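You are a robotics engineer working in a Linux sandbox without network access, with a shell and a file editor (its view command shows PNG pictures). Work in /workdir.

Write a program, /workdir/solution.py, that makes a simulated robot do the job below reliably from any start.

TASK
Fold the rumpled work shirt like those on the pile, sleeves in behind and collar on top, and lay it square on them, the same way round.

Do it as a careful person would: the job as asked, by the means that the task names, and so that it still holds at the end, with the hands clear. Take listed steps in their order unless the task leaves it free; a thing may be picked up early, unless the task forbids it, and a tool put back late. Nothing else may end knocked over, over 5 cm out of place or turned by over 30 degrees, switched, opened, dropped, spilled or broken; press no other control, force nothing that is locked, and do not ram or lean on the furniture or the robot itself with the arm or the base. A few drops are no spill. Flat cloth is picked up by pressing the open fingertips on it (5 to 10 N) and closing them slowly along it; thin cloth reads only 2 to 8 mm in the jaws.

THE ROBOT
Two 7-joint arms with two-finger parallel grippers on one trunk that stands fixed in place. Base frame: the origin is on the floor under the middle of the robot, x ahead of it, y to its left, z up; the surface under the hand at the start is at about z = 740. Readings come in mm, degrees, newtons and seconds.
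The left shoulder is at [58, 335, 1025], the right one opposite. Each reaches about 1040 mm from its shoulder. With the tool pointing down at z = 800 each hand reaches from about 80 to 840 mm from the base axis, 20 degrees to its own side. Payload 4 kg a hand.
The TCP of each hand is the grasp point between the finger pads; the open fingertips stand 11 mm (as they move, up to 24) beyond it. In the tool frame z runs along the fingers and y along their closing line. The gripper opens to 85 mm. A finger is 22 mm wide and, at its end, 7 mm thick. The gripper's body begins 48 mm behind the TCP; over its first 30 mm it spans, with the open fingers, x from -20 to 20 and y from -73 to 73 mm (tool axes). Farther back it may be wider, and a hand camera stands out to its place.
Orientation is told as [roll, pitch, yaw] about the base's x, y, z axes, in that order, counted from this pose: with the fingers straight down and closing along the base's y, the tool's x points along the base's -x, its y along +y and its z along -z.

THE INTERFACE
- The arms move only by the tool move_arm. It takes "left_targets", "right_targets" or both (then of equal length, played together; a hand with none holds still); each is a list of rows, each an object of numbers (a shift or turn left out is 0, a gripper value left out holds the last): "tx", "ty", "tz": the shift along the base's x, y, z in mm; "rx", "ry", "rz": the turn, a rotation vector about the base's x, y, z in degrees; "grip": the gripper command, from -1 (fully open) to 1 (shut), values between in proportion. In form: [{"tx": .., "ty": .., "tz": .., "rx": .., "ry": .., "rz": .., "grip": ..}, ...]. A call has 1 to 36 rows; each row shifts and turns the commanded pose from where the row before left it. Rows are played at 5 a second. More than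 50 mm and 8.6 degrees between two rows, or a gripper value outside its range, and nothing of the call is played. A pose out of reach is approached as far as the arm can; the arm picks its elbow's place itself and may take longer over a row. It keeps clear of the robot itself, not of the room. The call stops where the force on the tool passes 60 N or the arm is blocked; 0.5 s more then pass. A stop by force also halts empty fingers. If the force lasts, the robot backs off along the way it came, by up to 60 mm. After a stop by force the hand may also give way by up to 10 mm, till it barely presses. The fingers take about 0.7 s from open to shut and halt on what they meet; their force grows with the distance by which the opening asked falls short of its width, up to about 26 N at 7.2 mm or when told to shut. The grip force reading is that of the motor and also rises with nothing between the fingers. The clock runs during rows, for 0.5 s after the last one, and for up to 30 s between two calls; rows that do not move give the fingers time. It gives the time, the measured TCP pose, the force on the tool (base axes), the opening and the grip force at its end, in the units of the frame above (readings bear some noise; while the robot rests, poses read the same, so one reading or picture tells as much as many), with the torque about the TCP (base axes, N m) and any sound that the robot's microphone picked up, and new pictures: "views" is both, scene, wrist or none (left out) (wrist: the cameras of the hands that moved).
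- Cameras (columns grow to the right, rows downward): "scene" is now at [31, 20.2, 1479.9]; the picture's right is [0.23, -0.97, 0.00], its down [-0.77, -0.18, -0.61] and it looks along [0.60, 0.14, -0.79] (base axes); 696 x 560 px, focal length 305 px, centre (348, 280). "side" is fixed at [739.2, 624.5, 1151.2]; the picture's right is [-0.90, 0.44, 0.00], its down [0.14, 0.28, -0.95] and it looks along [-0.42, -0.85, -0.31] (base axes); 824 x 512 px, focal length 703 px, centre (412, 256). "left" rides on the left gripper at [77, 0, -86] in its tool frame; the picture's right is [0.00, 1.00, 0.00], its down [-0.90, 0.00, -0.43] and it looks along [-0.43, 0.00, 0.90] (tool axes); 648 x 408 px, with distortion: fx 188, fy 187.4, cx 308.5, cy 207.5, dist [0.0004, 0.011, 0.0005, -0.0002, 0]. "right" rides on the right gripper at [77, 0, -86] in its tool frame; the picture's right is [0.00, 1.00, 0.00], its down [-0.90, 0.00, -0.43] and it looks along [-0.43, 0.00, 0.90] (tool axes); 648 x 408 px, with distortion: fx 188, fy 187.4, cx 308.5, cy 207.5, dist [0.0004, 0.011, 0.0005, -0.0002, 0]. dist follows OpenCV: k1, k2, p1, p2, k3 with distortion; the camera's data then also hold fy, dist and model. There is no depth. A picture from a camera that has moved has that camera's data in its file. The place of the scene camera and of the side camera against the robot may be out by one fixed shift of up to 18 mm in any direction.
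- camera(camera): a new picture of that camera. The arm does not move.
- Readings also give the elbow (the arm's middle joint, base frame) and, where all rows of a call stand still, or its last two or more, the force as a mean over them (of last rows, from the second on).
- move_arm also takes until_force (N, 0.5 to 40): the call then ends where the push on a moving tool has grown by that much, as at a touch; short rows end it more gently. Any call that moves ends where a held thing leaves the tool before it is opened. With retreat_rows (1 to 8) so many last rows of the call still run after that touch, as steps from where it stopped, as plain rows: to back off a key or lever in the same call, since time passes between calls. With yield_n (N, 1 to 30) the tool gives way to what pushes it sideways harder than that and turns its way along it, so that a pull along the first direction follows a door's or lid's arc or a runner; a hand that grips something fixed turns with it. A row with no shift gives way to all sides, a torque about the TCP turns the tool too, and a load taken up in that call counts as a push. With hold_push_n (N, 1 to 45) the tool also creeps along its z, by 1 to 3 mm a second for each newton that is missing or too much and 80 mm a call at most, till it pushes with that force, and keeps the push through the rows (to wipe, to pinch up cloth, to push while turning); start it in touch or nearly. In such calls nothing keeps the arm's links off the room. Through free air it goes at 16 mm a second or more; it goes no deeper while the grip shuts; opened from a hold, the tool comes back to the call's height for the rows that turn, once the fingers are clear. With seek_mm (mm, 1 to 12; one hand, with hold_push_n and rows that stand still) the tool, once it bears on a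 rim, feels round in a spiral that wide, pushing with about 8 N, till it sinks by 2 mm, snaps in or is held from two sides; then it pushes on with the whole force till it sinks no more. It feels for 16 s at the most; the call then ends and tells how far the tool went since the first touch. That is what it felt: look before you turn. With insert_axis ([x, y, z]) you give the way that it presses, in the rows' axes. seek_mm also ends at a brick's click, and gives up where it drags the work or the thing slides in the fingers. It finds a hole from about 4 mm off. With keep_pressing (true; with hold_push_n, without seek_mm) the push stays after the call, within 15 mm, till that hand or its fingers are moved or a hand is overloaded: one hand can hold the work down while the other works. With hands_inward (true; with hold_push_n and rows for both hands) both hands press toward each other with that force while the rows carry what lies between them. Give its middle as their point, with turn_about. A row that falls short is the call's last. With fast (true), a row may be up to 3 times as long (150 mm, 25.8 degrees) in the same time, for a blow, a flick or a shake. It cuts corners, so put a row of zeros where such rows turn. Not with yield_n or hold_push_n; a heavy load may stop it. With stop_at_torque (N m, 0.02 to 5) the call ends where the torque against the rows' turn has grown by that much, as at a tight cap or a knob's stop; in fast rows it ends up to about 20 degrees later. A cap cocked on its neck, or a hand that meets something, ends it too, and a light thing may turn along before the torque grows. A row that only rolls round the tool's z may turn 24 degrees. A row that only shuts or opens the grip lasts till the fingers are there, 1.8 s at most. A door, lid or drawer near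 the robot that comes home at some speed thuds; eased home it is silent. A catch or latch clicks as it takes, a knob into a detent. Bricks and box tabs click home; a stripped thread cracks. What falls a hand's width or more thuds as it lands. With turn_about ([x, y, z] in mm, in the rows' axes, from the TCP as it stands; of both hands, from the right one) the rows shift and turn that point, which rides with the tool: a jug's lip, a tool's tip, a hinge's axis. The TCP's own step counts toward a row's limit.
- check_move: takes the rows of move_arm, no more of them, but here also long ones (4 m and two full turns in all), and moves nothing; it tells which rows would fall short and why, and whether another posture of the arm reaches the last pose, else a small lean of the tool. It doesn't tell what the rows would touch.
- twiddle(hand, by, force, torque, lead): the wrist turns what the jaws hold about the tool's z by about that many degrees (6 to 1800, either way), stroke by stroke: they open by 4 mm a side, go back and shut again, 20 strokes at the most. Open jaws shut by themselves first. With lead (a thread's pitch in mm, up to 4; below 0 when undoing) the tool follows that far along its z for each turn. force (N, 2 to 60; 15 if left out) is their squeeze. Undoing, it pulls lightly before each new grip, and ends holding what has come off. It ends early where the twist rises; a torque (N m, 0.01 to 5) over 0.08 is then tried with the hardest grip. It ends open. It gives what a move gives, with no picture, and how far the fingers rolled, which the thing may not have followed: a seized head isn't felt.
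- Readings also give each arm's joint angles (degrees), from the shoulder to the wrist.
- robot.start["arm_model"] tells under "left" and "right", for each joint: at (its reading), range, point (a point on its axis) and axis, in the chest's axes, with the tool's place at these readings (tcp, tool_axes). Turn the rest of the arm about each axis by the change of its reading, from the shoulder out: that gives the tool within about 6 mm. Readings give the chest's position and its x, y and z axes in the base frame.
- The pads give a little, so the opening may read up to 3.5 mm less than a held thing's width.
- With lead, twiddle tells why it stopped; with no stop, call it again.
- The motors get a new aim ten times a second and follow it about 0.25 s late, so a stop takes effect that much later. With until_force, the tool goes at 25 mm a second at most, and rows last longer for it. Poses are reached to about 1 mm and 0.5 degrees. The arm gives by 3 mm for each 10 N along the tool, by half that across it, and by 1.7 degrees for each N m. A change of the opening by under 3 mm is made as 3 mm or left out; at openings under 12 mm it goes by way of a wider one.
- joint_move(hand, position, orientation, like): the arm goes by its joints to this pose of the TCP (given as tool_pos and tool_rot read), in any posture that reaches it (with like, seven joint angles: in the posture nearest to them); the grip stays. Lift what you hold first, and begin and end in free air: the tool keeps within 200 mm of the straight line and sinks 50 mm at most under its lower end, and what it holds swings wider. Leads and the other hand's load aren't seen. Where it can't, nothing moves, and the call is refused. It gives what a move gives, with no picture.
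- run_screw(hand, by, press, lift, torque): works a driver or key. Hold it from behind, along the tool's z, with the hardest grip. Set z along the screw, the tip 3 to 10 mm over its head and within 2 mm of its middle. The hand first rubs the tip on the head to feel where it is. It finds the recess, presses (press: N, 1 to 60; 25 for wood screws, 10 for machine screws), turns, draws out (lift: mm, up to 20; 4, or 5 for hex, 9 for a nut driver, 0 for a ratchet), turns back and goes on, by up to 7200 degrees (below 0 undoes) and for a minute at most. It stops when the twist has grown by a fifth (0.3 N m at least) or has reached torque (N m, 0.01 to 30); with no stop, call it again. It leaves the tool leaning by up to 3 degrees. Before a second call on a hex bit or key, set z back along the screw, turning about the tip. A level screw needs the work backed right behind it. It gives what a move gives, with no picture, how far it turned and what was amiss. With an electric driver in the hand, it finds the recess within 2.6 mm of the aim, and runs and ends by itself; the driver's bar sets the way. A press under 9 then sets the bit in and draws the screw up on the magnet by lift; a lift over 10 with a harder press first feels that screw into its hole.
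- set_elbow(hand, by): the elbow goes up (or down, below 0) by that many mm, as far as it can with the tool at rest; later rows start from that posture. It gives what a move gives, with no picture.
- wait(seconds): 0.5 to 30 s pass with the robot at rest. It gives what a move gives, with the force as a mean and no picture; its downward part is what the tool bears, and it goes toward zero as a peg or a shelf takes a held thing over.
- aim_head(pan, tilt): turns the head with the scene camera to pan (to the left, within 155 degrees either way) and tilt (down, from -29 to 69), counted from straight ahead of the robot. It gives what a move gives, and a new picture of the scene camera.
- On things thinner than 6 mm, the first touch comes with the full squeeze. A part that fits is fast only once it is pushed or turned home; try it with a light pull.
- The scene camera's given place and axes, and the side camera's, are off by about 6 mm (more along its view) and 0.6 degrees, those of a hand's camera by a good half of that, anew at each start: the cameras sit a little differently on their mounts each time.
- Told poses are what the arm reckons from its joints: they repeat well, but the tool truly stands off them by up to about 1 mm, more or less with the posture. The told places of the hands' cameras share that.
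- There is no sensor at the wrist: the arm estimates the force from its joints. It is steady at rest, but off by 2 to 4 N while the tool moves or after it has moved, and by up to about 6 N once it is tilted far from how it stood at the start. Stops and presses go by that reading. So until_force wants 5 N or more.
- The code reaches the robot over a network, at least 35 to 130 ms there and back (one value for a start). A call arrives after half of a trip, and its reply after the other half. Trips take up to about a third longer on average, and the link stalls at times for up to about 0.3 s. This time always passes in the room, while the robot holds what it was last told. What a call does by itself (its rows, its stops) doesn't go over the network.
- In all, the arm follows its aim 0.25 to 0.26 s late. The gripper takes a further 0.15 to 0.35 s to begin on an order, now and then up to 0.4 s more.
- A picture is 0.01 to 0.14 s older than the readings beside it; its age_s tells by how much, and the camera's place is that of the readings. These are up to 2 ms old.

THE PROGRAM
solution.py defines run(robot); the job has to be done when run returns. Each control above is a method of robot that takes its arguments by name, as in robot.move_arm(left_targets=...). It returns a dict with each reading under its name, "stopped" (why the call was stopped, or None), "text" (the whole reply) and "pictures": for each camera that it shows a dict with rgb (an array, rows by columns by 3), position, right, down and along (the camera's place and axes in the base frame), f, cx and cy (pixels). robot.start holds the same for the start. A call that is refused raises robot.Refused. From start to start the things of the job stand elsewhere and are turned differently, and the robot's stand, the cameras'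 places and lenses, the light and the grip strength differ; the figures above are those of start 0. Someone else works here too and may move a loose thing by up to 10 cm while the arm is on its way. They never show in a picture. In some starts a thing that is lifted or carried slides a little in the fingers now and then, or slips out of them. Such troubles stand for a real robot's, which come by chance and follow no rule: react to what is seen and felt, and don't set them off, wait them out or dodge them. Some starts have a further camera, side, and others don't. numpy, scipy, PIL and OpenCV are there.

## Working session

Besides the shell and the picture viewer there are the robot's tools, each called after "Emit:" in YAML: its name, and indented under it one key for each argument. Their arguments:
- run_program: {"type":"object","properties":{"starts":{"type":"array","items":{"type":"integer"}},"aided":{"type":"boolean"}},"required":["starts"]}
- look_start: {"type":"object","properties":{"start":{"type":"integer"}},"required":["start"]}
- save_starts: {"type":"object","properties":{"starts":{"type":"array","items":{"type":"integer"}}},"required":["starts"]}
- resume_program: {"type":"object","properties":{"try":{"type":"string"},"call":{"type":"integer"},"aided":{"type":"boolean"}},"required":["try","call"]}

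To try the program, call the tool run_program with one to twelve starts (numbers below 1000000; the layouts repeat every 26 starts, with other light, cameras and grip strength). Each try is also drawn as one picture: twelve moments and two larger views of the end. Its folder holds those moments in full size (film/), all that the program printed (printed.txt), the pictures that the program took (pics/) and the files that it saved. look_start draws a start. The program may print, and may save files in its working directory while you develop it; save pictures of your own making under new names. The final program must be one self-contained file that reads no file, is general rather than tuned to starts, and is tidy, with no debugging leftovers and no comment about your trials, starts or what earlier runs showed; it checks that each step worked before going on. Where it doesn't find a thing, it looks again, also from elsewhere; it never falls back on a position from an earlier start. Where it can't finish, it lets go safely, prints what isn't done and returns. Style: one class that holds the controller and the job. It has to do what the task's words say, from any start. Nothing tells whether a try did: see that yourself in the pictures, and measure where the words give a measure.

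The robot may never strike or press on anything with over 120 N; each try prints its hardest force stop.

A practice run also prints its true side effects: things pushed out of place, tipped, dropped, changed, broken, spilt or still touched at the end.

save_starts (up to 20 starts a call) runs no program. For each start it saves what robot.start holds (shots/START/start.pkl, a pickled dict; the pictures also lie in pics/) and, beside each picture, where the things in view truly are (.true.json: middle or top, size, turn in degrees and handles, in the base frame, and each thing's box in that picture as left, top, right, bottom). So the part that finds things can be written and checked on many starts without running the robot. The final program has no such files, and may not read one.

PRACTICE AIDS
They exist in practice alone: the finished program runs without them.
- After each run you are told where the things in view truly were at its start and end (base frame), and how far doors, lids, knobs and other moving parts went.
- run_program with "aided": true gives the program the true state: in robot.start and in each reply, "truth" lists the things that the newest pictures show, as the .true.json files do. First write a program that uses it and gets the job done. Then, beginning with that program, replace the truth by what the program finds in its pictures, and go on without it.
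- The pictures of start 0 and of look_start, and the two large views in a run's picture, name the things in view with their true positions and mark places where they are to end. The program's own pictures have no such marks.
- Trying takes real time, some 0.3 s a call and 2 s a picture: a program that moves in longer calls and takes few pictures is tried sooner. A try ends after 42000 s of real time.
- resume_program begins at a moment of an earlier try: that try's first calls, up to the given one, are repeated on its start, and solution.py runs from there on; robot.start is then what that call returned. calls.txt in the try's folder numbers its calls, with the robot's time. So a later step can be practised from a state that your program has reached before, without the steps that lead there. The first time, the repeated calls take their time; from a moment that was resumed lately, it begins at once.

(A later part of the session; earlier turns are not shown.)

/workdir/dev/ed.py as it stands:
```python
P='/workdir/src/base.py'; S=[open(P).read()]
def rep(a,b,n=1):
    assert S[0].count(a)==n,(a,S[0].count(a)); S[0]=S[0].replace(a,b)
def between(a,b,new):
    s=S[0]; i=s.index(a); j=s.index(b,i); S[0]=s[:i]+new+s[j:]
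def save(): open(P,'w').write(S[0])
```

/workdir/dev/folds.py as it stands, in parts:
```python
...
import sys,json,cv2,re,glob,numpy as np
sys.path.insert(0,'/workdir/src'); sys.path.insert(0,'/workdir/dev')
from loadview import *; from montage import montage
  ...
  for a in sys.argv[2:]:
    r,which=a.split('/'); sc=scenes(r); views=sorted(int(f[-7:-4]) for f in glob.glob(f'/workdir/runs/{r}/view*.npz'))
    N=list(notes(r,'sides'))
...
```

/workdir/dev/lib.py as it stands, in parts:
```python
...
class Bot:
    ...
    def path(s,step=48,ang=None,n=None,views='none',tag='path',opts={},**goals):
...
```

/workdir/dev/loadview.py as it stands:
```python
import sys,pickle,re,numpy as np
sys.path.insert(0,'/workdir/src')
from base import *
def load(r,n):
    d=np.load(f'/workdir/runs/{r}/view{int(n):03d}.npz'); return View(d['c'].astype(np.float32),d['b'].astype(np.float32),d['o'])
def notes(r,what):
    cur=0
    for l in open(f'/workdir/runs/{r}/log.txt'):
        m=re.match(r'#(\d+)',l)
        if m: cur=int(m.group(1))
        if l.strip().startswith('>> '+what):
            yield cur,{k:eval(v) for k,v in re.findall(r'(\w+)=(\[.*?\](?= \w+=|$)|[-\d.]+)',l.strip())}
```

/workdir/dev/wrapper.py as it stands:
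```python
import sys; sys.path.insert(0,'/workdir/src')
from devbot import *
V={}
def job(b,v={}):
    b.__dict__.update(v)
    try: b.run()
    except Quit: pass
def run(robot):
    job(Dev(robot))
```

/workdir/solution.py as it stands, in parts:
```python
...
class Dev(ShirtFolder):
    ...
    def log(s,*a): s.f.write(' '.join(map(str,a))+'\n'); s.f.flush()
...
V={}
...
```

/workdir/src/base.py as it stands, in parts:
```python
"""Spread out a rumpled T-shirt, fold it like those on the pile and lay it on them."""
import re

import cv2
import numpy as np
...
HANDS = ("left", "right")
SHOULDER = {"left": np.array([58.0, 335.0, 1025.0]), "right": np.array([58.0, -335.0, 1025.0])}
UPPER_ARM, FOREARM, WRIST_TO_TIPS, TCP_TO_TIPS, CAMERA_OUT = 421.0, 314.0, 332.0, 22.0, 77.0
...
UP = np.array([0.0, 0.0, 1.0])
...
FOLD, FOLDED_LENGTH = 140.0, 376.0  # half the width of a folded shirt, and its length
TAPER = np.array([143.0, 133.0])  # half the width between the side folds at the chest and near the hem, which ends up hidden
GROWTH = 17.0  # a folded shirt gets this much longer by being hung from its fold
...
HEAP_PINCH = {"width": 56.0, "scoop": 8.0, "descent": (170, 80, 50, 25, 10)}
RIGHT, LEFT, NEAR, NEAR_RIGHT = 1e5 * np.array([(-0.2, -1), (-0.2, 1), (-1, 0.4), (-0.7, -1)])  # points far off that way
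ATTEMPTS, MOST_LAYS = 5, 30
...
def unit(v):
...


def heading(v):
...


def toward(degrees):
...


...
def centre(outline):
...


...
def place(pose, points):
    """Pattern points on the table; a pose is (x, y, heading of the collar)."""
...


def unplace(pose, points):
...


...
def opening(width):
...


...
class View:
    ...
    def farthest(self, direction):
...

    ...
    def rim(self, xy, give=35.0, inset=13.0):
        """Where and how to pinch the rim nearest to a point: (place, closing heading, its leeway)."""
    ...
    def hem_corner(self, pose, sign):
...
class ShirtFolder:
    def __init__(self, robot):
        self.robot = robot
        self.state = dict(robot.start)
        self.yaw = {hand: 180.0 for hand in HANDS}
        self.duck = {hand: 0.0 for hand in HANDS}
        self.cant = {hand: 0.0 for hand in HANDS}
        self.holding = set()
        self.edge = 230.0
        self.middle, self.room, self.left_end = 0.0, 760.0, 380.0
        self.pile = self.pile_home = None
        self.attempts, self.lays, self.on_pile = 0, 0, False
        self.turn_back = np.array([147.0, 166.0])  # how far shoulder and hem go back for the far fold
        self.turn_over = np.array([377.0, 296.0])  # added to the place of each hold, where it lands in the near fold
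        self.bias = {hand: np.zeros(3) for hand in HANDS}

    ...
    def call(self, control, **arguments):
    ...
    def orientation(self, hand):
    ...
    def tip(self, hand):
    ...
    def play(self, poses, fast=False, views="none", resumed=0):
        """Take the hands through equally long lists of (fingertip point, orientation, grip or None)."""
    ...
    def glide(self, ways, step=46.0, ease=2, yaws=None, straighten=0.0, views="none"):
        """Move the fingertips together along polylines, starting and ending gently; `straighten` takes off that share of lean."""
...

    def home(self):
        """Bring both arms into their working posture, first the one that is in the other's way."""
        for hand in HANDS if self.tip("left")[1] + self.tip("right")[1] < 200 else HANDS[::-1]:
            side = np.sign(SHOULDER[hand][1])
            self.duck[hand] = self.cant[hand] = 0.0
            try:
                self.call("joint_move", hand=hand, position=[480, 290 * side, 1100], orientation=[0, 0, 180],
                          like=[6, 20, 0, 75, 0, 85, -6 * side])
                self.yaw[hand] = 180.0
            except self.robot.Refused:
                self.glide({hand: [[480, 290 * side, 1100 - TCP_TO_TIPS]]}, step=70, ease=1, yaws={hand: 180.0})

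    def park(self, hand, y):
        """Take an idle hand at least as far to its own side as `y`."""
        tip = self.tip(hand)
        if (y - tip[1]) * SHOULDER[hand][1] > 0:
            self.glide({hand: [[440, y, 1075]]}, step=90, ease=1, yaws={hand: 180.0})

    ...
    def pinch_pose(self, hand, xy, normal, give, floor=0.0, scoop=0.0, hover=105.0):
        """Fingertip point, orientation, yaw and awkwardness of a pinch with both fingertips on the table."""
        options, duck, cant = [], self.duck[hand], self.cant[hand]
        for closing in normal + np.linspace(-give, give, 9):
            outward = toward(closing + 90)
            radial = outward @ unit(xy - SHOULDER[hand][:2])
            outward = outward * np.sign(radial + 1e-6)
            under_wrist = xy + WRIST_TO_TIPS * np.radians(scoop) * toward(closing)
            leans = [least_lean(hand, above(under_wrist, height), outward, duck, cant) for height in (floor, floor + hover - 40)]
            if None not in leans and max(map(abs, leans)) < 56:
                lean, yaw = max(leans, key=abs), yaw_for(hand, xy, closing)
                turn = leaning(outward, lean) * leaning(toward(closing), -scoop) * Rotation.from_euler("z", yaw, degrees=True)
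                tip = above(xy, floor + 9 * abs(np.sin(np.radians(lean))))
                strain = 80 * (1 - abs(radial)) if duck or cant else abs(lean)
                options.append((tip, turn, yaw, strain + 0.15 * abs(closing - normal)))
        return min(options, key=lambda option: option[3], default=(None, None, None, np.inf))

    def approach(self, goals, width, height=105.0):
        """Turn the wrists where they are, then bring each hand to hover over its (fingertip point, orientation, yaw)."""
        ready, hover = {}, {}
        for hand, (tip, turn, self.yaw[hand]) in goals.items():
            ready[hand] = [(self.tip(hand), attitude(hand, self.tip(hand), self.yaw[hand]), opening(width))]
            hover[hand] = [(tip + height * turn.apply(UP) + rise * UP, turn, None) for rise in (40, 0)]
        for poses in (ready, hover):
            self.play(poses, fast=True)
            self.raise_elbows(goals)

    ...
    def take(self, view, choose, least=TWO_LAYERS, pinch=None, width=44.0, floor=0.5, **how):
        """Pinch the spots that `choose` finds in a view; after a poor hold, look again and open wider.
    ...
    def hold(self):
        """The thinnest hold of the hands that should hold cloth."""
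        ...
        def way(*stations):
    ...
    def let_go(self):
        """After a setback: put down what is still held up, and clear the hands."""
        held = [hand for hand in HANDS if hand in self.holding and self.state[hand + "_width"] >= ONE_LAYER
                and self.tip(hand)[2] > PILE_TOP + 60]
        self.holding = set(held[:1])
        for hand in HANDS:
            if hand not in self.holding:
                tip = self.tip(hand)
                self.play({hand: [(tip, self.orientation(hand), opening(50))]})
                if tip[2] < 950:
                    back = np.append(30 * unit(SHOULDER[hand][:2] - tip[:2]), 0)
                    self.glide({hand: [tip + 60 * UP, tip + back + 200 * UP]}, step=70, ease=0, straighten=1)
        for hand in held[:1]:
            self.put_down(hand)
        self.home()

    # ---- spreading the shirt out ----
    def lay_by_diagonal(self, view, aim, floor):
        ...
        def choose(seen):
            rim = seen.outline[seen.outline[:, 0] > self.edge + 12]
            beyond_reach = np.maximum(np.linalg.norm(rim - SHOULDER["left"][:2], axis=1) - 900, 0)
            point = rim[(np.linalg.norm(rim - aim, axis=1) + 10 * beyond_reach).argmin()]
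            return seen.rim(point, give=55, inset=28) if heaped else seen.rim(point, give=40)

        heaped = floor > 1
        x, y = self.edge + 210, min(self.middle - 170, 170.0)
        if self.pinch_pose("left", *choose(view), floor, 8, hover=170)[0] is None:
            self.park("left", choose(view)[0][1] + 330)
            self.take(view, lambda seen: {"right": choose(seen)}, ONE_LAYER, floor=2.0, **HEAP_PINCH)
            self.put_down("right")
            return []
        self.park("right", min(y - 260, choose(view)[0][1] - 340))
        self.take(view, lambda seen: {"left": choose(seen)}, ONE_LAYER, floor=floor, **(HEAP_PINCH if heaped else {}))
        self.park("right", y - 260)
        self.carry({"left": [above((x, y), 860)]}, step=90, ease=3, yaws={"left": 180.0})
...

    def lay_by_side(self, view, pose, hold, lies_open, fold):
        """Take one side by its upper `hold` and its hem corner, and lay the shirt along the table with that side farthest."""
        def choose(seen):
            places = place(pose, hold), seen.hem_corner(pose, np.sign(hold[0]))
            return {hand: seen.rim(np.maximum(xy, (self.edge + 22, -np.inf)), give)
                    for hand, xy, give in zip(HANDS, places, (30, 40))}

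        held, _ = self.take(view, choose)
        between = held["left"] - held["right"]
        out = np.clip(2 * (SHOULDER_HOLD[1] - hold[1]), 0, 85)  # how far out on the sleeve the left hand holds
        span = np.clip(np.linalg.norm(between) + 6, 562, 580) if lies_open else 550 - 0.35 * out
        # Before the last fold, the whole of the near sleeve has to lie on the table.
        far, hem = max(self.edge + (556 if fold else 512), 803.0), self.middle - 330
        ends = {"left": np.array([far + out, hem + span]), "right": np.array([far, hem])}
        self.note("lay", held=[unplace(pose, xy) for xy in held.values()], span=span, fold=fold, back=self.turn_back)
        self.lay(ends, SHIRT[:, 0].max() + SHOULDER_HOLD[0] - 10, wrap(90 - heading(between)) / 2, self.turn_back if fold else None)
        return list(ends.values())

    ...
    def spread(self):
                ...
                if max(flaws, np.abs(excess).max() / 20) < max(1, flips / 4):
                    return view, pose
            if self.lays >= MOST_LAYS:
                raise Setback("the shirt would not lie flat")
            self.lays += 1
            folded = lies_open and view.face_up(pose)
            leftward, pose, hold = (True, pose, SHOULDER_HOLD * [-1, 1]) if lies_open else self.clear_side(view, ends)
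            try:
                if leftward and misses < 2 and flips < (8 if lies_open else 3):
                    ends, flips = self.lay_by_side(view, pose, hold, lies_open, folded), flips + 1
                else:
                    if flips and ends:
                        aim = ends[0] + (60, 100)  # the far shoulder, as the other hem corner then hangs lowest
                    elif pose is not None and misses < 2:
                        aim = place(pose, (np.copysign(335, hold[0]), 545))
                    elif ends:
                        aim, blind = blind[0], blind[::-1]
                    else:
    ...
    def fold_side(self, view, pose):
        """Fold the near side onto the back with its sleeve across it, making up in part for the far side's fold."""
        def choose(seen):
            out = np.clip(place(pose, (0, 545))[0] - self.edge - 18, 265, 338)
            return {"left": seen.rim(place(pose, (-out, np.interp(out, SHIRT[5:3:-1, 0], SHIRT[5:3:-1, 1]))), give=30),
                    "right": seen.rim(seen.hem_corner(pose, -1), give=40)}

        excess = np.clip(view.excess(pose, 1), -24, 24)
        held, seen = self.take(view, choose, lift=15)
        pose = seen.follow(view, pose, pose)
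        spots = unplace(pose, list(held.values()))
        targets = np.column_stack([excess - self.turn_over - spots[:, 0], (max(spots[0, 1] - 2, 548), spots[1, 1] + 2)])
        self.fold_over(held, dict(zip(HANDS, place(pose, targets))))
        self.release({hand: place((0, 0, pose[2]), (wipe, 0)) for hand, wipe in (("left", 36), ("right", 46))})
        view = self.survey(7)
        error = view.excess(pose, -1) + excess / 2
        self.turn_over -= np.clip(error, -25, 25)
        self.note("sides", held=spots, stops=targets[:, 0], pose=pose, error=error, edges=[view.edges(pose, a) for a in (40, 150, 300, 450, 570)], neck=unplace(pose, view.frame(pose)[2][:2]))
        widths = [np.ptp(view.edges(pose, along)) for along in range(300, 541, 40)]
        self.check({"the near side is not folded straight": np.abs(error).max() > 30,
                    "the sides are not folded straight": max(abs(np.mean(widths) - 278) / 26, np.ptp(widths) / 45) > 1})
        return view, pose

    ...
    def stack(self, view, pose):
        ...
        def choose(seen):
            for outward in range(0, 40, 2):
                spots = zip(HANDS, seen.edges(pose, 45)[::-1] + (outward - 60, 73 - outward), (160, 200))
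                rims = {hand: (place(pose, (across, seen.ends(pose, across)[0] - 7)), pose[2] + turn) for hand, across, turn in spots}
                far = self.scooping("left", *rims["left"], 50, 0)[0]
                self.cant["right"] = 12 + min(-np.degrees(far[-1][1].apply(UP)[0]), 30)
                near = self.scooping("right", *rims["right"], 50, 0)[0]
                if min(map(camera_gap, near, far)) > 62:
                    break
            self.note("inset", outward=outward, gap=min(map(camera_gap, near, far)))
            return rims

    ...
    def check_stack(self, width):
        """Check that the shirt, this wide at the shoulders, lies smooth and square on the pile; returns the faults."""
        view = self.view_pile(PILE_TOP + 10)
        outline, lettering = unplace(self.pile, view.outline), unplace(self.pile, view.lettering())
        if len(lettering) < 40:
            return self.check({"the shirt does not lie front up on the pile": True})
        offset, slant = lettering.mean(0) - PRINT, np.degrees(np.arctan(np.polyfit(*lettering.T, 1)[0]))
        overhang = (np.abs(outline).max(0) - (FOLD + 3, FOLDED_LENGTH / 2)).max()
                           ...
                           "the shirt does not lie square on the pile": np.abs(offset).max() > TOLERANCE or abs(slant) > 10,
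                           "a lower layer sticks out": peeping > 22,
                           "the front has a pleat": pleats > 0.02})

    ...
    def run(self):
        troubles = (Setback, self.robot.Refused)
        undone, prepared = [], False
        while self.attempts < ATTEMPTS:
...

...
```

View /workdir/view/h2.png

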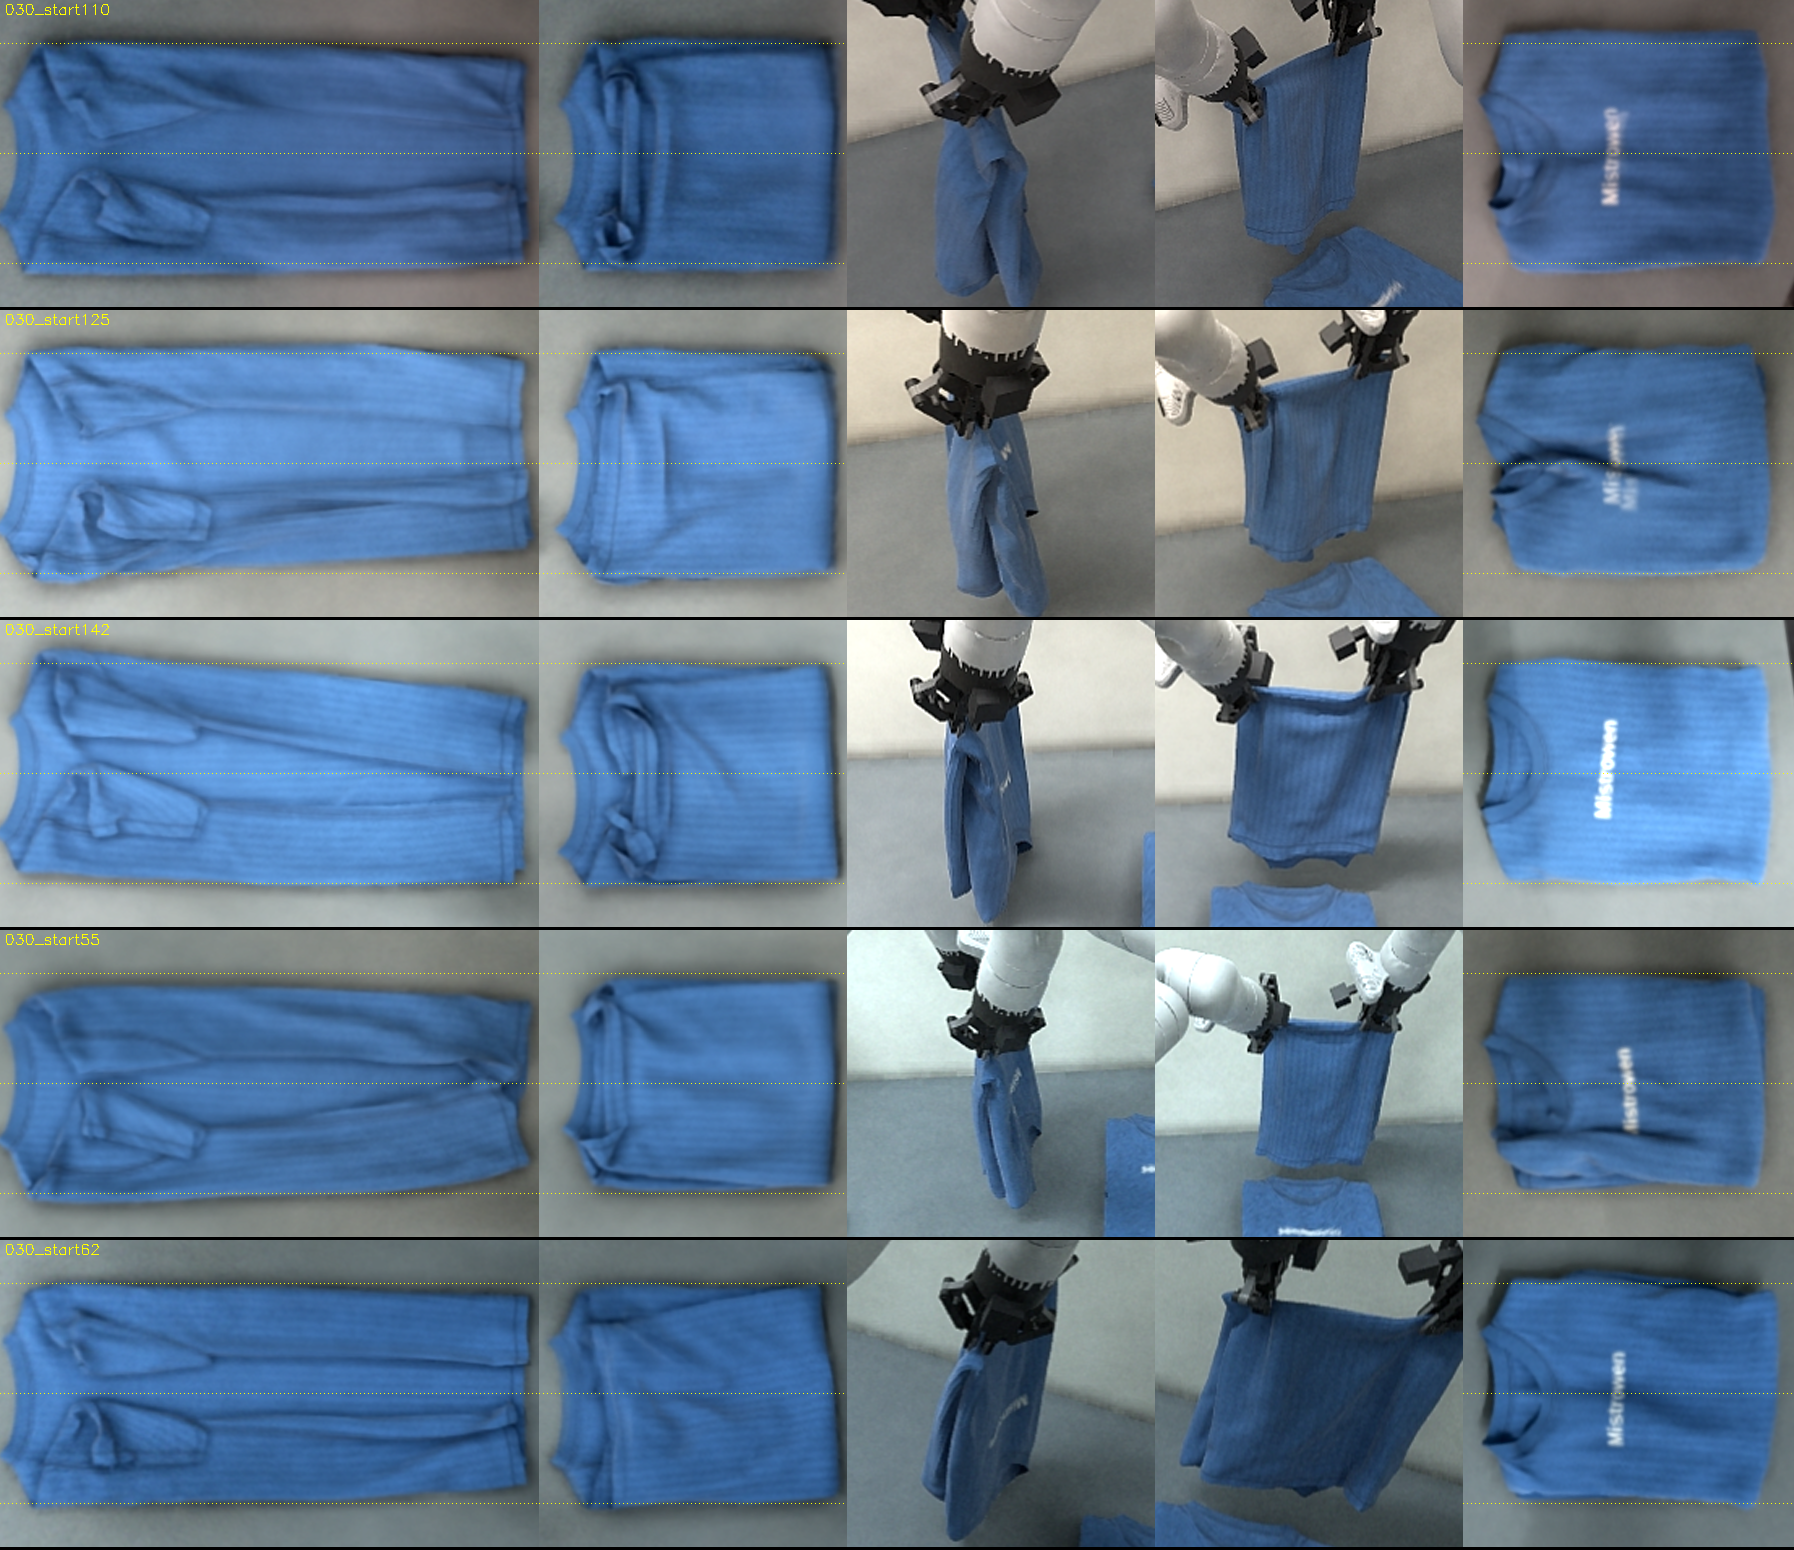

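View /workdir/view/h.png

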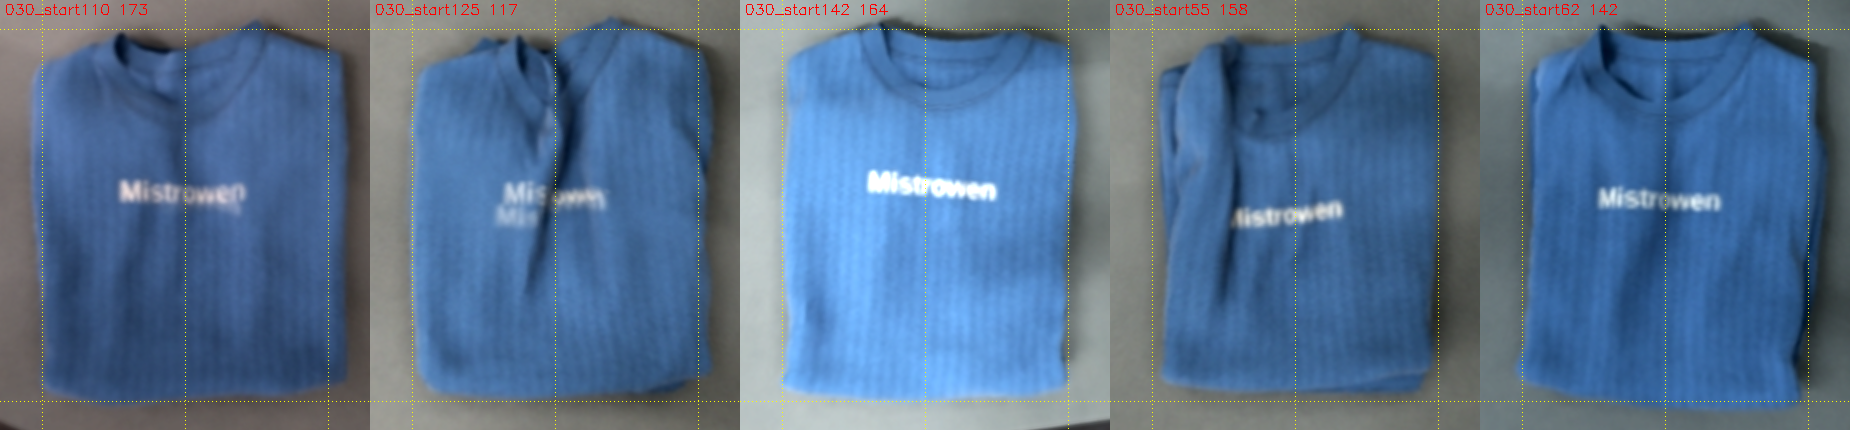

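```bash
cd /workdir; for s in 125 62 142; do echo == $s; sed -n '/Attempt 1 did/,$p' runs/030_start$s/log.txt | grep -v "raise_elbows" | cut -c1-190 | sed 's/ j3,7:[-0-9,]*//g' | head -48; done
```

```text
== 125
PRINT Attempt 1 did not work out: the front has a pleat.
#118 [281.2|4883] let_go<start_over(1) L[441, 169, 1075] w50.4 t0 F2 R[678, -392, 1075] w85.1 t7 F0 
#119 [282.4|4886] let_go<start_over(1) L[441, 168, 1075] w50.4 t0 F3 R[678, -392, 1075] w50.4 t7 F0 
#120 [284.4|4890] home<let_go(0) L[480, 290, 1078] w50.4 t0 F2 R[678, -391, 1075] w50.4 t7 F1 
#121 [286.8|4896] home<let_go(0) L[480, 290, 1078] w50.4 t0 F3 R[480, -290, 1079] w50.4 t0 F0 
#122 [288.3|4901] scan<clear_pile(2) L[417, 180, 1075] w85.1 t0 F2 R[417, -240, 1074] w85.1 t0 F0 
#123 [289.9|4906] scan<clear_pile(3) L[679, 180, 1075] w85.1 t7 F1 R[678, -240, 1076] w85.1 t7 F1 
#124 [291.2|4910] scan<view_pile(2) L[678, 180, 1075] w85.1 t7 F2 R[678, -390, 1075] w85.1 t8 F0 
#125 [293.4|4916] scan<view_pile(3) L[678, 180, 1075] w85.1 t7 F1 R[419, -392, 1074] w85.1 t0 F0 
   >> pile pose=[612.9, -391.5, 16.4] true=[[610.0, -389.0, 769.0, 16.0], [616.0, -394.0, 749.0, 15.0]]
     T [[697, -339, 786], [760, -438, 786], [720, -441, 796], [671, -312, 805]] neck [762, -340, 788] 0.29 823.0
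   >> true corners=[[142.5, 163.0], [-126.6, 142.4], [-119.5, -173.8], [148.8, -156.0]] centre=[10.8, -9.4] neck=[-5.2, 159.6] own=[[-24.1, 97.4], [88.4, 130.7], [80.3, 91.4], [-57.2, 79.9]]
#126 [296.0|4921] approach<pinch(4) L[678, 179, 1075] w85.1 t7 F1 R[418, -392, 1074] w56.3 t0 F1 
#127 [297.2|4924] approach<pinch(3) L[678, 180, 1075] w85.1 t7 F1 R[413, -314, 950] w56.3 t7 F1 
#128 [301.7|5042] pinch<clear_pile(10) L[678, 179, 1075] w85.1 t7 F3 R[435, -325, 901] w7.7 t8 F1 
#129 [303.8|5089] park<put_down(5) L[440, 331, 1075] w85.1 t0 F1 R[435, -325, 901] w7.7 t8 F1 
#130 [307.1|5151] put_down<clear_pile(12) L[440, 330, 1075] w85.1 t0 F1 R[517, 0, 1480] w7.3 t53 F4 
#131 [310.2|5212] put_down<clear_pile(13) L[440, 330, 1075] w85.1 t0 F1 R[518, 50, 811] w6.8 t0 F1 
#132 [312.6|5258] release<put_down(5) L[440, 330, 1075] w85.1 t0 F3 R[517, 60, 901] w70.4 t0 F1 
#133 [314.1|5273] scan<clear_pile(4) L[418, 180, 1075] w85.1 t0 F2 R[419, -240, 1076] w85.1 t0 F1 
#134 [316.0|5277] scan<clear_pile(3) L[678, 181, 1074] w85.1 t7 F2 R[677, -241, 1074] w85.1 t6 F0 
#136 [319.1|5281] scan<view_pile(2) L[678, 180, 1075] w85.1 t7 F1 R[679, -390, 1075] w85.1 t7 F1 
#137 [321.3|5285] scan<view_pile(3) L[678, 180, 1075] w85.1 t7 F3 R[419, -393, 1075] w85.1 t0 F1 
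   >> pile pose=[612.9, -391.5, 16.4] true=[[610.0, -389.0, 769.0, 16.0], [616.0, -394.0, 749.0, 15.0]]
#138 [323.1|5288] scan<view_pile(1) L[678, 180, 1075] w85.1 t7 F3 R[416, -392, 1074] w85.1 t0 F1 
#139 [324.6|5290] scan<view_pile(3) L[678, 180, 1075] w85.1 t7 F3 R[678, -391, 1075] w85.1 t7 F1 
   >> pile pose=[613.6, -391.7, 16.3] true=[[610.0, -389.0, 769.0, 16.0], [616.0, -394.0, 749.0, 15.0]]
#141 [327.5|5294] approach<slide_pile(4) L[678, 180, 1075] w85.1 t7 F2 R[678, -392, 1075] w52.4 t2 F1 
#143 [330.4|5298] approach<slide_pile(5) L[678, 180, 1075] w85.1 t7 F1 R[592, -169, 845] w52.4 t15 F1 
#145 [333.1|5301] slide_pile<return_pile(4) L[678, 180, 1075] w85.1 t7 F1 R[599, -194, 743] w52.4 t15 F2 
   >> down plan=[599.9, -194.7, 743.5] off=[-0.936, 0.184, -0.394]
#146 [334.1|5302] slide_pile<return_pile(2) L[678, 180, 1075] w85.1 t7 F1 R[601, -214, 744] w52.4 t14 F1 
   >> down plan=[601.3, -214.6, 743.5] off=[-0.21, 0.379, 0.596]
#147 [338.4|5309] slide_pile<return_pile(19) L[678, 180, 1075] w85.1 t7 F1 R[614, -395, 893] w52.4 t15 F1 
#148 [340.9|5312] scan<view_pile(4) L[678, 180, 1075] w85.1 t7 F1 R[677, -588, 1075] w85.1 t10 F1 
#149 [343.1|5315] scan<view_pile(3) L[678, 180, 1075] w85.1 t7 F0 R[420, -588, 1075] w85.1 t0 F1 
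   >> pile pose=[627.3, -587.6, 14.4] true=[[622.0, -586.0, 769.0, 15.0], [629.0, -588.0, 749.0, 14.0]]
   >> returned pose=[625.1, -587.9, 15.4] home=[627.3, -587.6, 14.4]
#151 [347.3|5321] scan<survey(4) L[419, 178, 1075] w85.1 t0 F1 R[417, -243, 1075] w85.1 t0 F1 
#152 [349.6|5325] scan<survey(3) L[677, 178, 1076] w85.1 t7 F2 R[678, -241, 1076] w85.1 t7 F0 
   >> watch off=[-1.6, 4.4, -1.2] cost=5.9
     T [[523, 64, 746], [442, 82, 741], [425, -2, 741], [536, 25, 774]] neck [526, 32, 747] 0.12 844.0
   >> flat? pose=[674.5, -2.9, 106.7] collar=15.0 length=631.3 skew=4.3 hem=2.3 near=-0.0 far=-56.0 up=0.0 creases=0.025 excess=[-143.0, -169.4]
   >> side sign=1.0 pose=[-30.7, -44.5, 394.4] cost=45.8 expected=0.0 up=0.0
   >> side sign=-1.0 pose=[-23.5, -83.6, 345.7] cost=44.9 expected=0.0 up=0.0
   >> hem pose=[441.6, -161.8, 20.8] cost=37.5 sleeve=[-228.4, 209.3]
#154 [354.6|5332] park<lay_by_diagonal(5) L[677, 178, 1076] w85.1 t7 F2 R[440, -461, 1074] w85.1 t0 F0 
#155 [355.9|5333] approach<pinch(1) L[676, 178, 1076] w56.3 t5 F1 R[440, -461, 1074] w85.1 t0 F0 
== 62
PRINT Attempt 1 did not work out: forced.
#143 [361.9|5676] let_go<start_over(1) L[441, 424, 1075] w50.0 t0 F1 R[677, -136, 1075] w85.3 t7 F2 
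#144 [363.3|5679] let_go<start_over(1) L[441, 424, 1075] w50.0 t0 F1 R[677, -136, 1075] w50.4 t7 F2 
#145 [366.3|5686] home<let_go(0) L[441, 424, 1075] w50.0 t0 F1 R[480, -290, 1078] w50.4 t0 F2 
#146 [368.9|5692] home<let_go(0) L[480, 290, 1078] w49.6 t0 F1 R[480, -290, 1078] w50.4 t0 F1 
#147 [371.1|5699] scan<clear_pile(5) L[416, 614, 1075] w85.3 t0 F1 R[416, 194, 1075] w85.3 t5 F3 
#148 [372.7|5704] scan<clear_pile(3) L[676, 612, 1075] w85.3 t11 F2 R[676, 192, 1076] w85.3 t33 F1 
#149 [374.6|5709] scan<view_pile(4) L[677, 612, 1075] w85.3 t12 F1 R[678, -137, 1074] w85.3 t8 F2 
#150 [376.9|5715] scan<view_pile(3) L[677, 612, 1075] w85.3 t12 F0 R[417, -133, 1075] w85.3 t0 F1 
   >> pile pose=[541.4, -135.3, 8.0] true=[[541.0, -133.0, 769.0, 9.0], [546.0, -132.0, 749.0, 6.0]]
     T [[653, -114, 782], [658, -234, 786], [632, -213, 798], [598, -74, 797]] neck [715, -120, 781] 0.3 816.0
   >> true corners=[[155.0, 147.6], [-120.1, 155.7], [-145.4, -151.1], [128.4, -180.3]] centre=[12.5, -17.2] neck=[14.4, 173.9] own=[[-1.2, 113.6], [118.1, 99.8], [93.3, 77.4], [-49.4, 65.5]
#151 [379.3|5720] approach<pinch(3) L[677, 612, 1075] w85.3 t12 F0 R[417, -134, 1075] w56.5 t0 F2 
#153 [382.8|5727] approach<pinch(3) L[676, 613, 1075] w85.3 t12 F0 R[357, -12, 949] w56.5 t8 F2 
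#154 [388.3|5924] pinch<clear_pile(10) L[677, 613, 1075] w85.3 t12 F1 R[374, -31, 902] w6.3 t8 F1 
#155 [392.5|6061] put_down<clear_pile(12) L[677, 613, 1075] w85.3 t12 F2 R[516, 250, 1479] w6.1 t69 F4 
#156 [395.8|6175] put_down<clear_pile(13) L[676, 613, 1075] w85.3 t12 F1 R[516, 301, 811] w5.2 t13 F3 
#157 [398.6|6273] release<put_down(5) L[677, 613, 1075] w85.3 t12 F2 R[517, 311, 900] w70.3 t17 F2 
#158 [399.8|6292] scan<clear_pile(3) L[677, 614, 1075] w85.3 t12 F2 R[676, 194, 1074] w85.3 t32 F1 
#159 [402.1|6298] scan<clear_pile(3) L[418, 613, 1075] w85.3 t0 F1 R[417, 193, 1076] w85.3 t6 F0 
#161 [406.0|6306] scan<view_pile(4) L[418, 613, 1075] w85.3 t0 F1 R[415, -134, 1076] w85.3 t0 F1 
#162 [408.4|6311] scan<view_pile(3) L[418, 613, 1075] w85.3 t0 F1 R[677, -137, 1075] w85.3 t7 F1 
   >> pile pose=[541.4, -135.3, 8.0] true=[[541.0, -133.0, 769.0, 8.0], [546.0, -132.0, 749.0, 6.0]]
#163 [411.0|6318] scan<survey(5) L[415, 619, 1076] w85.3 t0 F1 R[418, 197, 1075] w85.3 t6 F3 
#164 [412.8|6323] scan<survey(3) L[677, 618, 1075] w85.3 t12 F1 R[677, 198, 1076] w85.3 t32 F1 
   >> watch off=[-6.0, 5.5, -0.7] cost=11.5
     T [[501, 343, 742], [430, 328, 748], [448, 247, 741], [559, 286, 764]] neck [543, 271, 741] 0.13 859.0
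   >> flat? pose=[640.3, 216.7, 98.6] collar=15.0 length=637.6 skew=0.753 hem=1.7 near=-0.0 far=-71.7 up=0.0 creases=0.07 excess=[-143.0, -159.7]
   >> side sign=1.0 pose=[26.9, 72.2, 49.4] cost=43.1 expected=0.0 up=0.0
   >> side sign=-1.0 pose=[1026.3, 240.1, 150.0] cost=43.7 expected=0.0 up=0.0
   >> hem pose=[340.3, 266.8, -48.0] cost=33.0 sleeve=[-223.5, 199.7]
#165 [415.7|6329] park<lay_by_diagonal(6) L[677, 618, 1075] w85.3 t12 F0 R[440, -90, 1074] w85.3 t0 F2 
#166 [417.8|6333] approach<pinch(1) L[677, 619, 1075] w56.5 t12 F1 R[441, -90, 1074] w85.3 t0 F2 
#168 [421.0|6339] approach<pinch(5) L[460, 391, 910] w56.5 t8 F1 R[440, -90, 1074] w85.3 t0 F3 
#169 [428.2|6610] pinch<take(8) L[468, 369, 772] w5.7 t8 F0 R[441, -90, 1074] w85.3 t0 F2 
QUIT
== 142
PRINT Attempt 1 did not work out: forced.
#165 [381.7|6149] let_go<start_over(1) L[439, 321, 1075] w49.6 t0 F1 R[734, -239, 1074] w85.2 t18 F1 
#166 [383.0|6152] let_go<start_over(1) L[439, 321, 1075] w49.6 t0 F1 R[734, -239, 1075] w50.4 t18 F0 
#167 [384.5|6155] home<let_go(0) L[480, 290, 1078] w49.6 t0 F1 R[734, -239, 1075] w50.4 t18 F0 
#168 [386.7|6161] home<let_go(0) L[480, 290, 1078] w49.6 t0 F0 R[480, -289, 1078] w50.4 t0 F1 
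#169 [388.1|6165] scan<clear_pile(2) L[520, 273, 1075] w85.2 t0 F1 R[519, -147, 1075] w85.2 t0 F1 
#170 [389.6|6170] scan<clear_pile(3) L[734, 274, 1075] w85.2 t18 F1 R[735, -145, 1075] w85.2 t18 F0 
#171 [392.8|6177] park<view_pile(5) L[441, 321, 1075] w85.2 t0 F0 R[735, -146, 1075] w85.2 t18 F0 
#172 [393.5|6180] scan<view_pile(1) L[441, 321, 1076] w85.2 t0 F1 R[734, -236, 1075] w85.2 t18 F1 
#173 [394.8|6184] scan<view_pile(3) L[441, 321, 1075] w85.2 t0 F0 R[520, -242, 1075] w85.2 t0 F1 
   >> pile pose=[622.1, -239.0, -7.9] true=[[623.0, -238.0, 769.0, -8.0], [625.0, -245.0, 749.0, -10.0]]
     T [[709, -246, 791], [723, -337, 789], [699, -320, 797], [724, -198, 806]] neck [791, -291, 781] 0.29 819.0
   >> true corners=[[-134.1, 156.9], [-134.7, -162.3], [132.8, -169.2], [145.2, 166.8]] centre=[5.8, -12.3] neck=[29.1, 173.7] own=[[-4.0, 86.3], [84.1, 112.8], [70.6, 86.7], [-53.7, 94.5]] 
#174 [396.5|6189] approach<pinch(2) L[441, 321, 1075] w85.2 t0 F0 R[520, -243, 1075] w56.4 t0 F1 
#176 [399.4|6195] approach<pinch(3) L[441, 320, 1075] w85.2 t0 F1 R[470, -73, 949] w56.4 t8 F0 
#178 [405.7|6367] pinch<clear_pile(10) L[441, 320, 1076] w85.2 t0 F3 R[481, -93, 900] w5.6 t7 F1 
#179 [407.6|6425] park<put_down(3) L[440, 466, 1075] w85.2 t0 F1 R[481, -93, 900] w5.6 t7 F1 
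#180 [411.5|6528] put_down<clear_pile(11) L[440, 466, 1075] w85.2 t0 F3 R[620, 136, 1480] w5.2 t68 F2 
#181 [414.7|6620] put_down<clear_pile(13) L[440, 466, 1075] w85.2 t0 F3 R[621, 187, 812] w5.2 t10 F3 
QUIT
```

```bash
cd /workdir; cat > dev/aim.py <<'E'
import sys; sys.path.insert(0,'/workdir/dev')
from folds import *
for d in sorted(glob.glob('/workdir/runs/02[6-9]_start*')+glob.glob('/workdir/runs/030_start*')):
    r=d.split('/')[-1]; V=sorted(int(f[-7:-4]) for f in glob.glob(d+'/view*.npz'))
    if len(V)<3: continue
    v=load(r,V[1]); T=[l for l in open(d+'/log.txt') if l.startswith('     T')]
    if not T: continue
    c=np.array(eval(T[1][7:T[1].index('neck')]))[:,:2]; m=centre(v.outline)
    out=[]
    for h in (-101,-92,-84,-76,-68):
        p=v.farthest(toward(h)); out.append(int(np.linalg.norm(p-c[3])))
    print(r,'corner heading %.0f'%heading(c[3]-m),out)
E
python dev/aim.py
```

```text
027_start1 corner heading -81 [35, 35, 47, 47, 47]
027_start11 corner heading -77 [26, 38, 45, 45, 45]
027_start20 corner heading -82 [34, 34, 48, 48, 48]
027_start25 corner heading -82 [33, 33, 46, 46, 46]
027_start3 corner heading -51 [143, 143, 133, 27, 37]
027_start8 corner heading -95 [43, 43, 50, 50, 50]
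028_start18 corner heading -81 [36, 36, 44, 44, 44]
028_start21 corner heading -92 [41, 41, 48, 48, 48]
028_start22 corner heading -95 [40, 40, 48, 48, 48]
028_start25 corner heading -82 [33, 33, 44, 44, 44]
028_start6 corner heading -63 [141, 141, 23, 39, 45]
028_start8 corner heading -95 [43, 43, 50, 50, 50]
029_start124 corner heading -83 [36, 36, 48, 48, 48]
029_start28 corner heading -77 [25, 37, 44, 44, 44]
029_start35 corner heading -85 [37, 37, 44, 44, 44]
029_start40 corner heading -64 [141, 141, 41, 41, 41]
029_start70 corner heading -81 [37, 37, 43, 43, 48]
029_start77 corner heading -83 [30, 30, 43, 43, 43]
030_start110 corner heading -61 [139, 139, 41, 41, 47]
030_start125 corner heading -92 [45, 45, 50, 50, 50]
030_start142 corner heading -63 [141, 141, 31, 41, 41]
030_start55 corner heading -50 [143, 143, 135, 19, 37]
030_start57 corner heading -71 [141, 16, 46, 46, 46]
030_start62 corner heading -66 [142, 12, 36, 36, 42]
```

```bash
cd /workdir; cat > dev/aim.py <<'E'
import sys; sys.path.insert(0,'/workdir/dev')
from folds import *
for d in sorted(glob.glob('/workdir/runs/02[6-9]_start*')+glob.glob('/workdir/runs/030_start*')):
    r=d.split('/')[-1]; V=sorted(int(f[-7:-4]) for f in glob.glob(d+'/view*.npz'))
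    if len(V)<3: continue
    v=load(r,V[1]); T=[l for l in open(d+'/log.txt') if l.startswith('     T')]
    if not T: continue
    c=np.array(eval(T[1][7:T[1].index('neck')]))[:,:2]; m=centre(v.outline); P=np.append(c[3],heading(c[3]-c[0]))
    f=lambda p:unplace(P,v.rim(p,inset=28)[0]).round().astype(int).tolist()
    a=v.farthest(toward(-76)); b=v.farthest(toward(heading(a-m)-25))
    print(r,'%.0f'%P[2],'old',f(v.farthest(toward(-101))),'new',f(a),'two-step',f(b))
E
python dev/aim.py; grep -h "pinch<take" runs/02[3-9]_start*/log.txt runs/030*/log.txt | grep -o "R\[[-0-9, ]*\] w[0-9.]* t[0-9]*" | awk -F'[][, ]+' '$3>250 && $4<800{print $2,$3,$5,$6}' | sort -k2 -n | tail -22
```

```text
027_start1 -90 old [-28, -14] new [-35, -12] two-step [-35, -12]
027_start11 -87 old [-24, -16] new [-33, -11] two-step [-33, -11]
027_start20 -91 old [-27, -14] new [-35, -13] two-step [-35, -13]
027_start25 -91 old [-26, -15] new [-34, -14] two-step [-34, -14]
027_start3 -60 old [117, -67] new [-24, -14] two-step [-28, -12]
027_start8 -103 old [-33, -14] new [-37, -14] two-step [-33, -14]
028_start18 -89 old [-28, -16] new [-33, -15] two-step [-33, -15]
028_start21 -101 old [-32, -14] new [-37, -15] two-step [-32, -14]
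028_start22 -102 old [-31, -12] new [-36, -12] two-step [-31, -12]
028_start25 -91 old [-26, -15] new [-33, -14] two-step [-33, -14]
028_start6 -70 old [114, -68] new [-31, -14] two-step [-31, -14]
028_start8 -103 old [-33, -14] new [-37, -14] two-step [-33, -14]
029_start124 -91 old [-29, -14] new [-35, -13] two-step [-35, -13]
029_start28 -85 old [-24, -16] new [-34, -11] two-step [-34, -11]
029_start35 -93 old [-28, -12] new [-33, -12] two-step [-28, -12]
029_start40 -72 old [116, -65] new [-30, -11] two-step [-30, -11]
029_start70 -89 old [-29, -13] new [-32, -12] two-step [-32, -12]
029_start77 -91 old [-24, -13] new [-33, -12] two-step [-24, -13]
030_start110 -70 old [114, -67] new [-32, -12] two-step [-34, -10]
030_start125 -101 old [-35, -13] new [-39, -13] two-step [-35, -13]
030_start142 -72 old [117, -65] new [-32, -13] two-step [-32, -13]
030_start55 -60 old [117, -67] new [-21, -16] two-step [-28, -12]
030_start57 -78 old [116, -67] new [-36, -12] two-step [-36, -12]
030_start62 -73 old [118, -65] new [-28, -13] two-step [-28, -13]
389 283 w2.4 t0
393 296 w2.4 t2
416 328 w2.0 t9
```

```bash
cd /workdir; cp src/base.py dev/base_030.py; python3 - <<'E'
import sys; sys.path.insert(0,'dev')
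from ed import *
rep('import re\n','import re\nfrom contextlib import suppress\n')
rep('TAPER = np.array([143.0, 133.0])','TAPER = np.array([139.0, 134.0])')
rep('np.array([147.0, 166.0])','np.array([158.0, 164.0])')
rep('np.array([377.0, 296.0])','np.array([366.0, 300.0])')
rep('abs(np.mean(widths) - 278)','abs(np.mean(widths) - 275)')
rep('(outward - 60, 73 - outward)','(outward - 53, 74 - outward)')
rep('[(-0.2, -1), (-0.2, 1)','[(0.25, -1), (-0.2, 1)')
rep('peeping > 22','peeping > 20')
between('    def home(self):','    def park(self','''    def home_arm(self, hand):
        side = np.sign(SHOULDER[hand][1])
        self.duck[hand] = self.cant[hand] = 0.0
        try:
            self.call("joint_move", hand=hand, position=[480, 290 * side, 1100], orientation=[0, 0, 180],
                      like=[6, 20, 0, 75, 0, 85, -6 * side])
            self.yaw[hand] = 180.0
        except self.robot.Refused:
            self.glide({hand: [[480, 290 * side, 1100 - TCP_TO_TIPS]]}, step=70, ease=1, yaws={hand: 180.0})

    def home(self):
        """Bring both arms into their working posture, first the one that is in the other's way."""
        first, second = HANDS if self.tip("left")[1] + self.tip("right")[1] < 200 else HANDS[::-1]
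        try:
            self.home_arm(first)
        except Setback:
            self.home_arm(second)
            second = first
        self.home_arm(second)

''')
rep('''                options.append((tip, turn, yaw, strain + 0.15 * abs(closing - normal)))
        return min(options, key=lambda option: option[3], default=(None, None, None, np.inf))
''','''                if np.linalg.norm(tip + WRIST_TO_TIPS * turn.apply(UP) - other_shoulder) > 260:
                    options.append((tip, turn, yaw, strain + 0.15 * abs(closing - normal)))
        return min(options, key=lambda option: option[3], default=(None, None, None, np.inf))
''')
rep('''        options, duck, cant = [], self.duck[hand], self.cant[hand]
''','''        options, duck, cant, other_shoulder = [], self.duck[hand], self.cant[hand], SHOULDER[hand] * [1, -1, 1]
''')
between('''        self.holding = set(held[:1])''','''        for hand in held[:1]:''','''        self.holding = set(held[:1])
        free = [hand for hand in HANDS if hand not in self.holding]
        for hand in free:
            with suppress(Setback):
                self.play({hand: [(self.tip(hand), self.orientation(hand), opening(50))]})
        for aside in (0.0, 160.0):  # a hand that the other arm keeps from rising draws back to its own side
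            for hand in (hand for hand in free if self.tip(hand)[2] < 930):
                clear = self.tip(hand) + (aside / 4, np.copysign(aside, SHOULDER[hand][1]), 60)
                high = clear + np.append(30 * unit(SHOULDER[hand][:2] - clear[:2]), 140)
                with suppress(Setback):
                    self.glide({hand: [clear, high]}, step=70, ease=0, straighten=1)
''')
between('''    def lay_by_side(self''','''        between = held["left"]''','''    def side_spots(self, view, pose, hold):
        """Where the hands pinch one side of the shirt: the left at its upper `hold`, the right at its hem corner."""
        places = place(pose, hold), view.hem_corner(pose, np.sign(hold[0]))
        return {hand: view.rim(np.maximum(xy, (self.edge + 22, -np.inf)), give)
                for hand, xy, give in zip(HANDS, places, (30, 40))}

    def lay_by_side(self, view, pose, hold, lies_open, fold):
        """Take one side by its upper `hold` and its hem corner, and lay the shirt along the table with that side farthest."""
        held, _ = self.take(view, lambda seen: self.side_spots(seen, pose, hold))
''')
rep('''                if leftward and misses < 2 and flips < (8 if lies_open else 3):
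''','''                if (leftward and misses < 2 and flips < (8 if lies_open else 3)
                        and self.within_reach(self.side_spots(view, pose, hold))):
''')
rep('''    def approach(self, goals''','''    def within_reach(self, spots, **how):
        return all(self.pinch_pose(hand, *spot, **how)[0] is not None for hand, spot in spots.items())

    def approach(self, goals''')
rep('''if self.pinch_pose("left", *choose(view), floor, 8, hover=170)[0] is None:''','''if not self.within_reach({"left": choose(view)}, floor=floor, scoop=8, hover=170):''')
rep('''troubles = (Setback, self.robot.Refused)''','''troubles = (Setback, self.robot.Refused, ValueError)  # the last comes of a view that makes no sense''')
save()
E
cp dev/wrapper.py solution.py; grep -n "^LAY" -A3 dev/dry.py | cut -c1-600; timeout 550 python dev/mock2.py 2>&1 | grep -v CLOSE | tail -30 | cut -c1-170; cat dev/loadview.py
```

```text
4:LAY={1:(322,392,(676,-653,8)),3:(362,442,(688,-643,-11)),6:(270,242,(572,-747,16)),8:(220,392,(534,-698,17)),10:(270,940,(540,-139,7)),18:(322,880,(599,-58,-2)),22:(366,342,(640,-737,-10)),21:(268,342,(624,-582,14)),5:(220,792,(503,-158,-16)),11:(220,442,(457,-483,10)),25:(270,742,(573,-236,22)),20:(318,292,(612,-725,-8))}
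5-class D(Dev):
6-    def draw(s,poly,text=None):
7-        m=region(poly); c=np.full(m.shape+(3,),110,np.float32); c[m]=(55,95,150); b=m*np.float32(1)
== 1 t 261 middle 12
== 3 t 265 middle 62
== 6 t 260 middle -138
== 8 t 263 middle 12
== 10 t 223 middle 403
== 18 t 223 middle 470
== 22 t 269 middle -38
== 21 t 257 middle -32
== 5 t 220 middle 404
== 11 t 213 middle 64
== 25 t 226 middle 332
== 20 t 264 middle -88
import sys,pickle,re,numpy as np
sys.path.insert(0,'/workdir/src')
from base import *
def load(r,n):
    d=np.load(f'/workdir/runs/{r}/view{int(n):03d}.npz'); return View(d['c'].astype(np.float32),d['b'].astype(np.float32),d['o'])
def notes(r,what):
    cur=0
    for l in open(f'/workdir/runs/{r}/log.txt'):
        m=re.match(r'#(\d+)',l)
        if m: cur=int(m.group(1))
        if l.strip().startswith('>> '+what):
            yield cur,{k:eval(v) for k,v in re.findall(r'(\w+)=(\[.*?\](?= \w+=|$)|[-\d.]+)',l.strip())}
```

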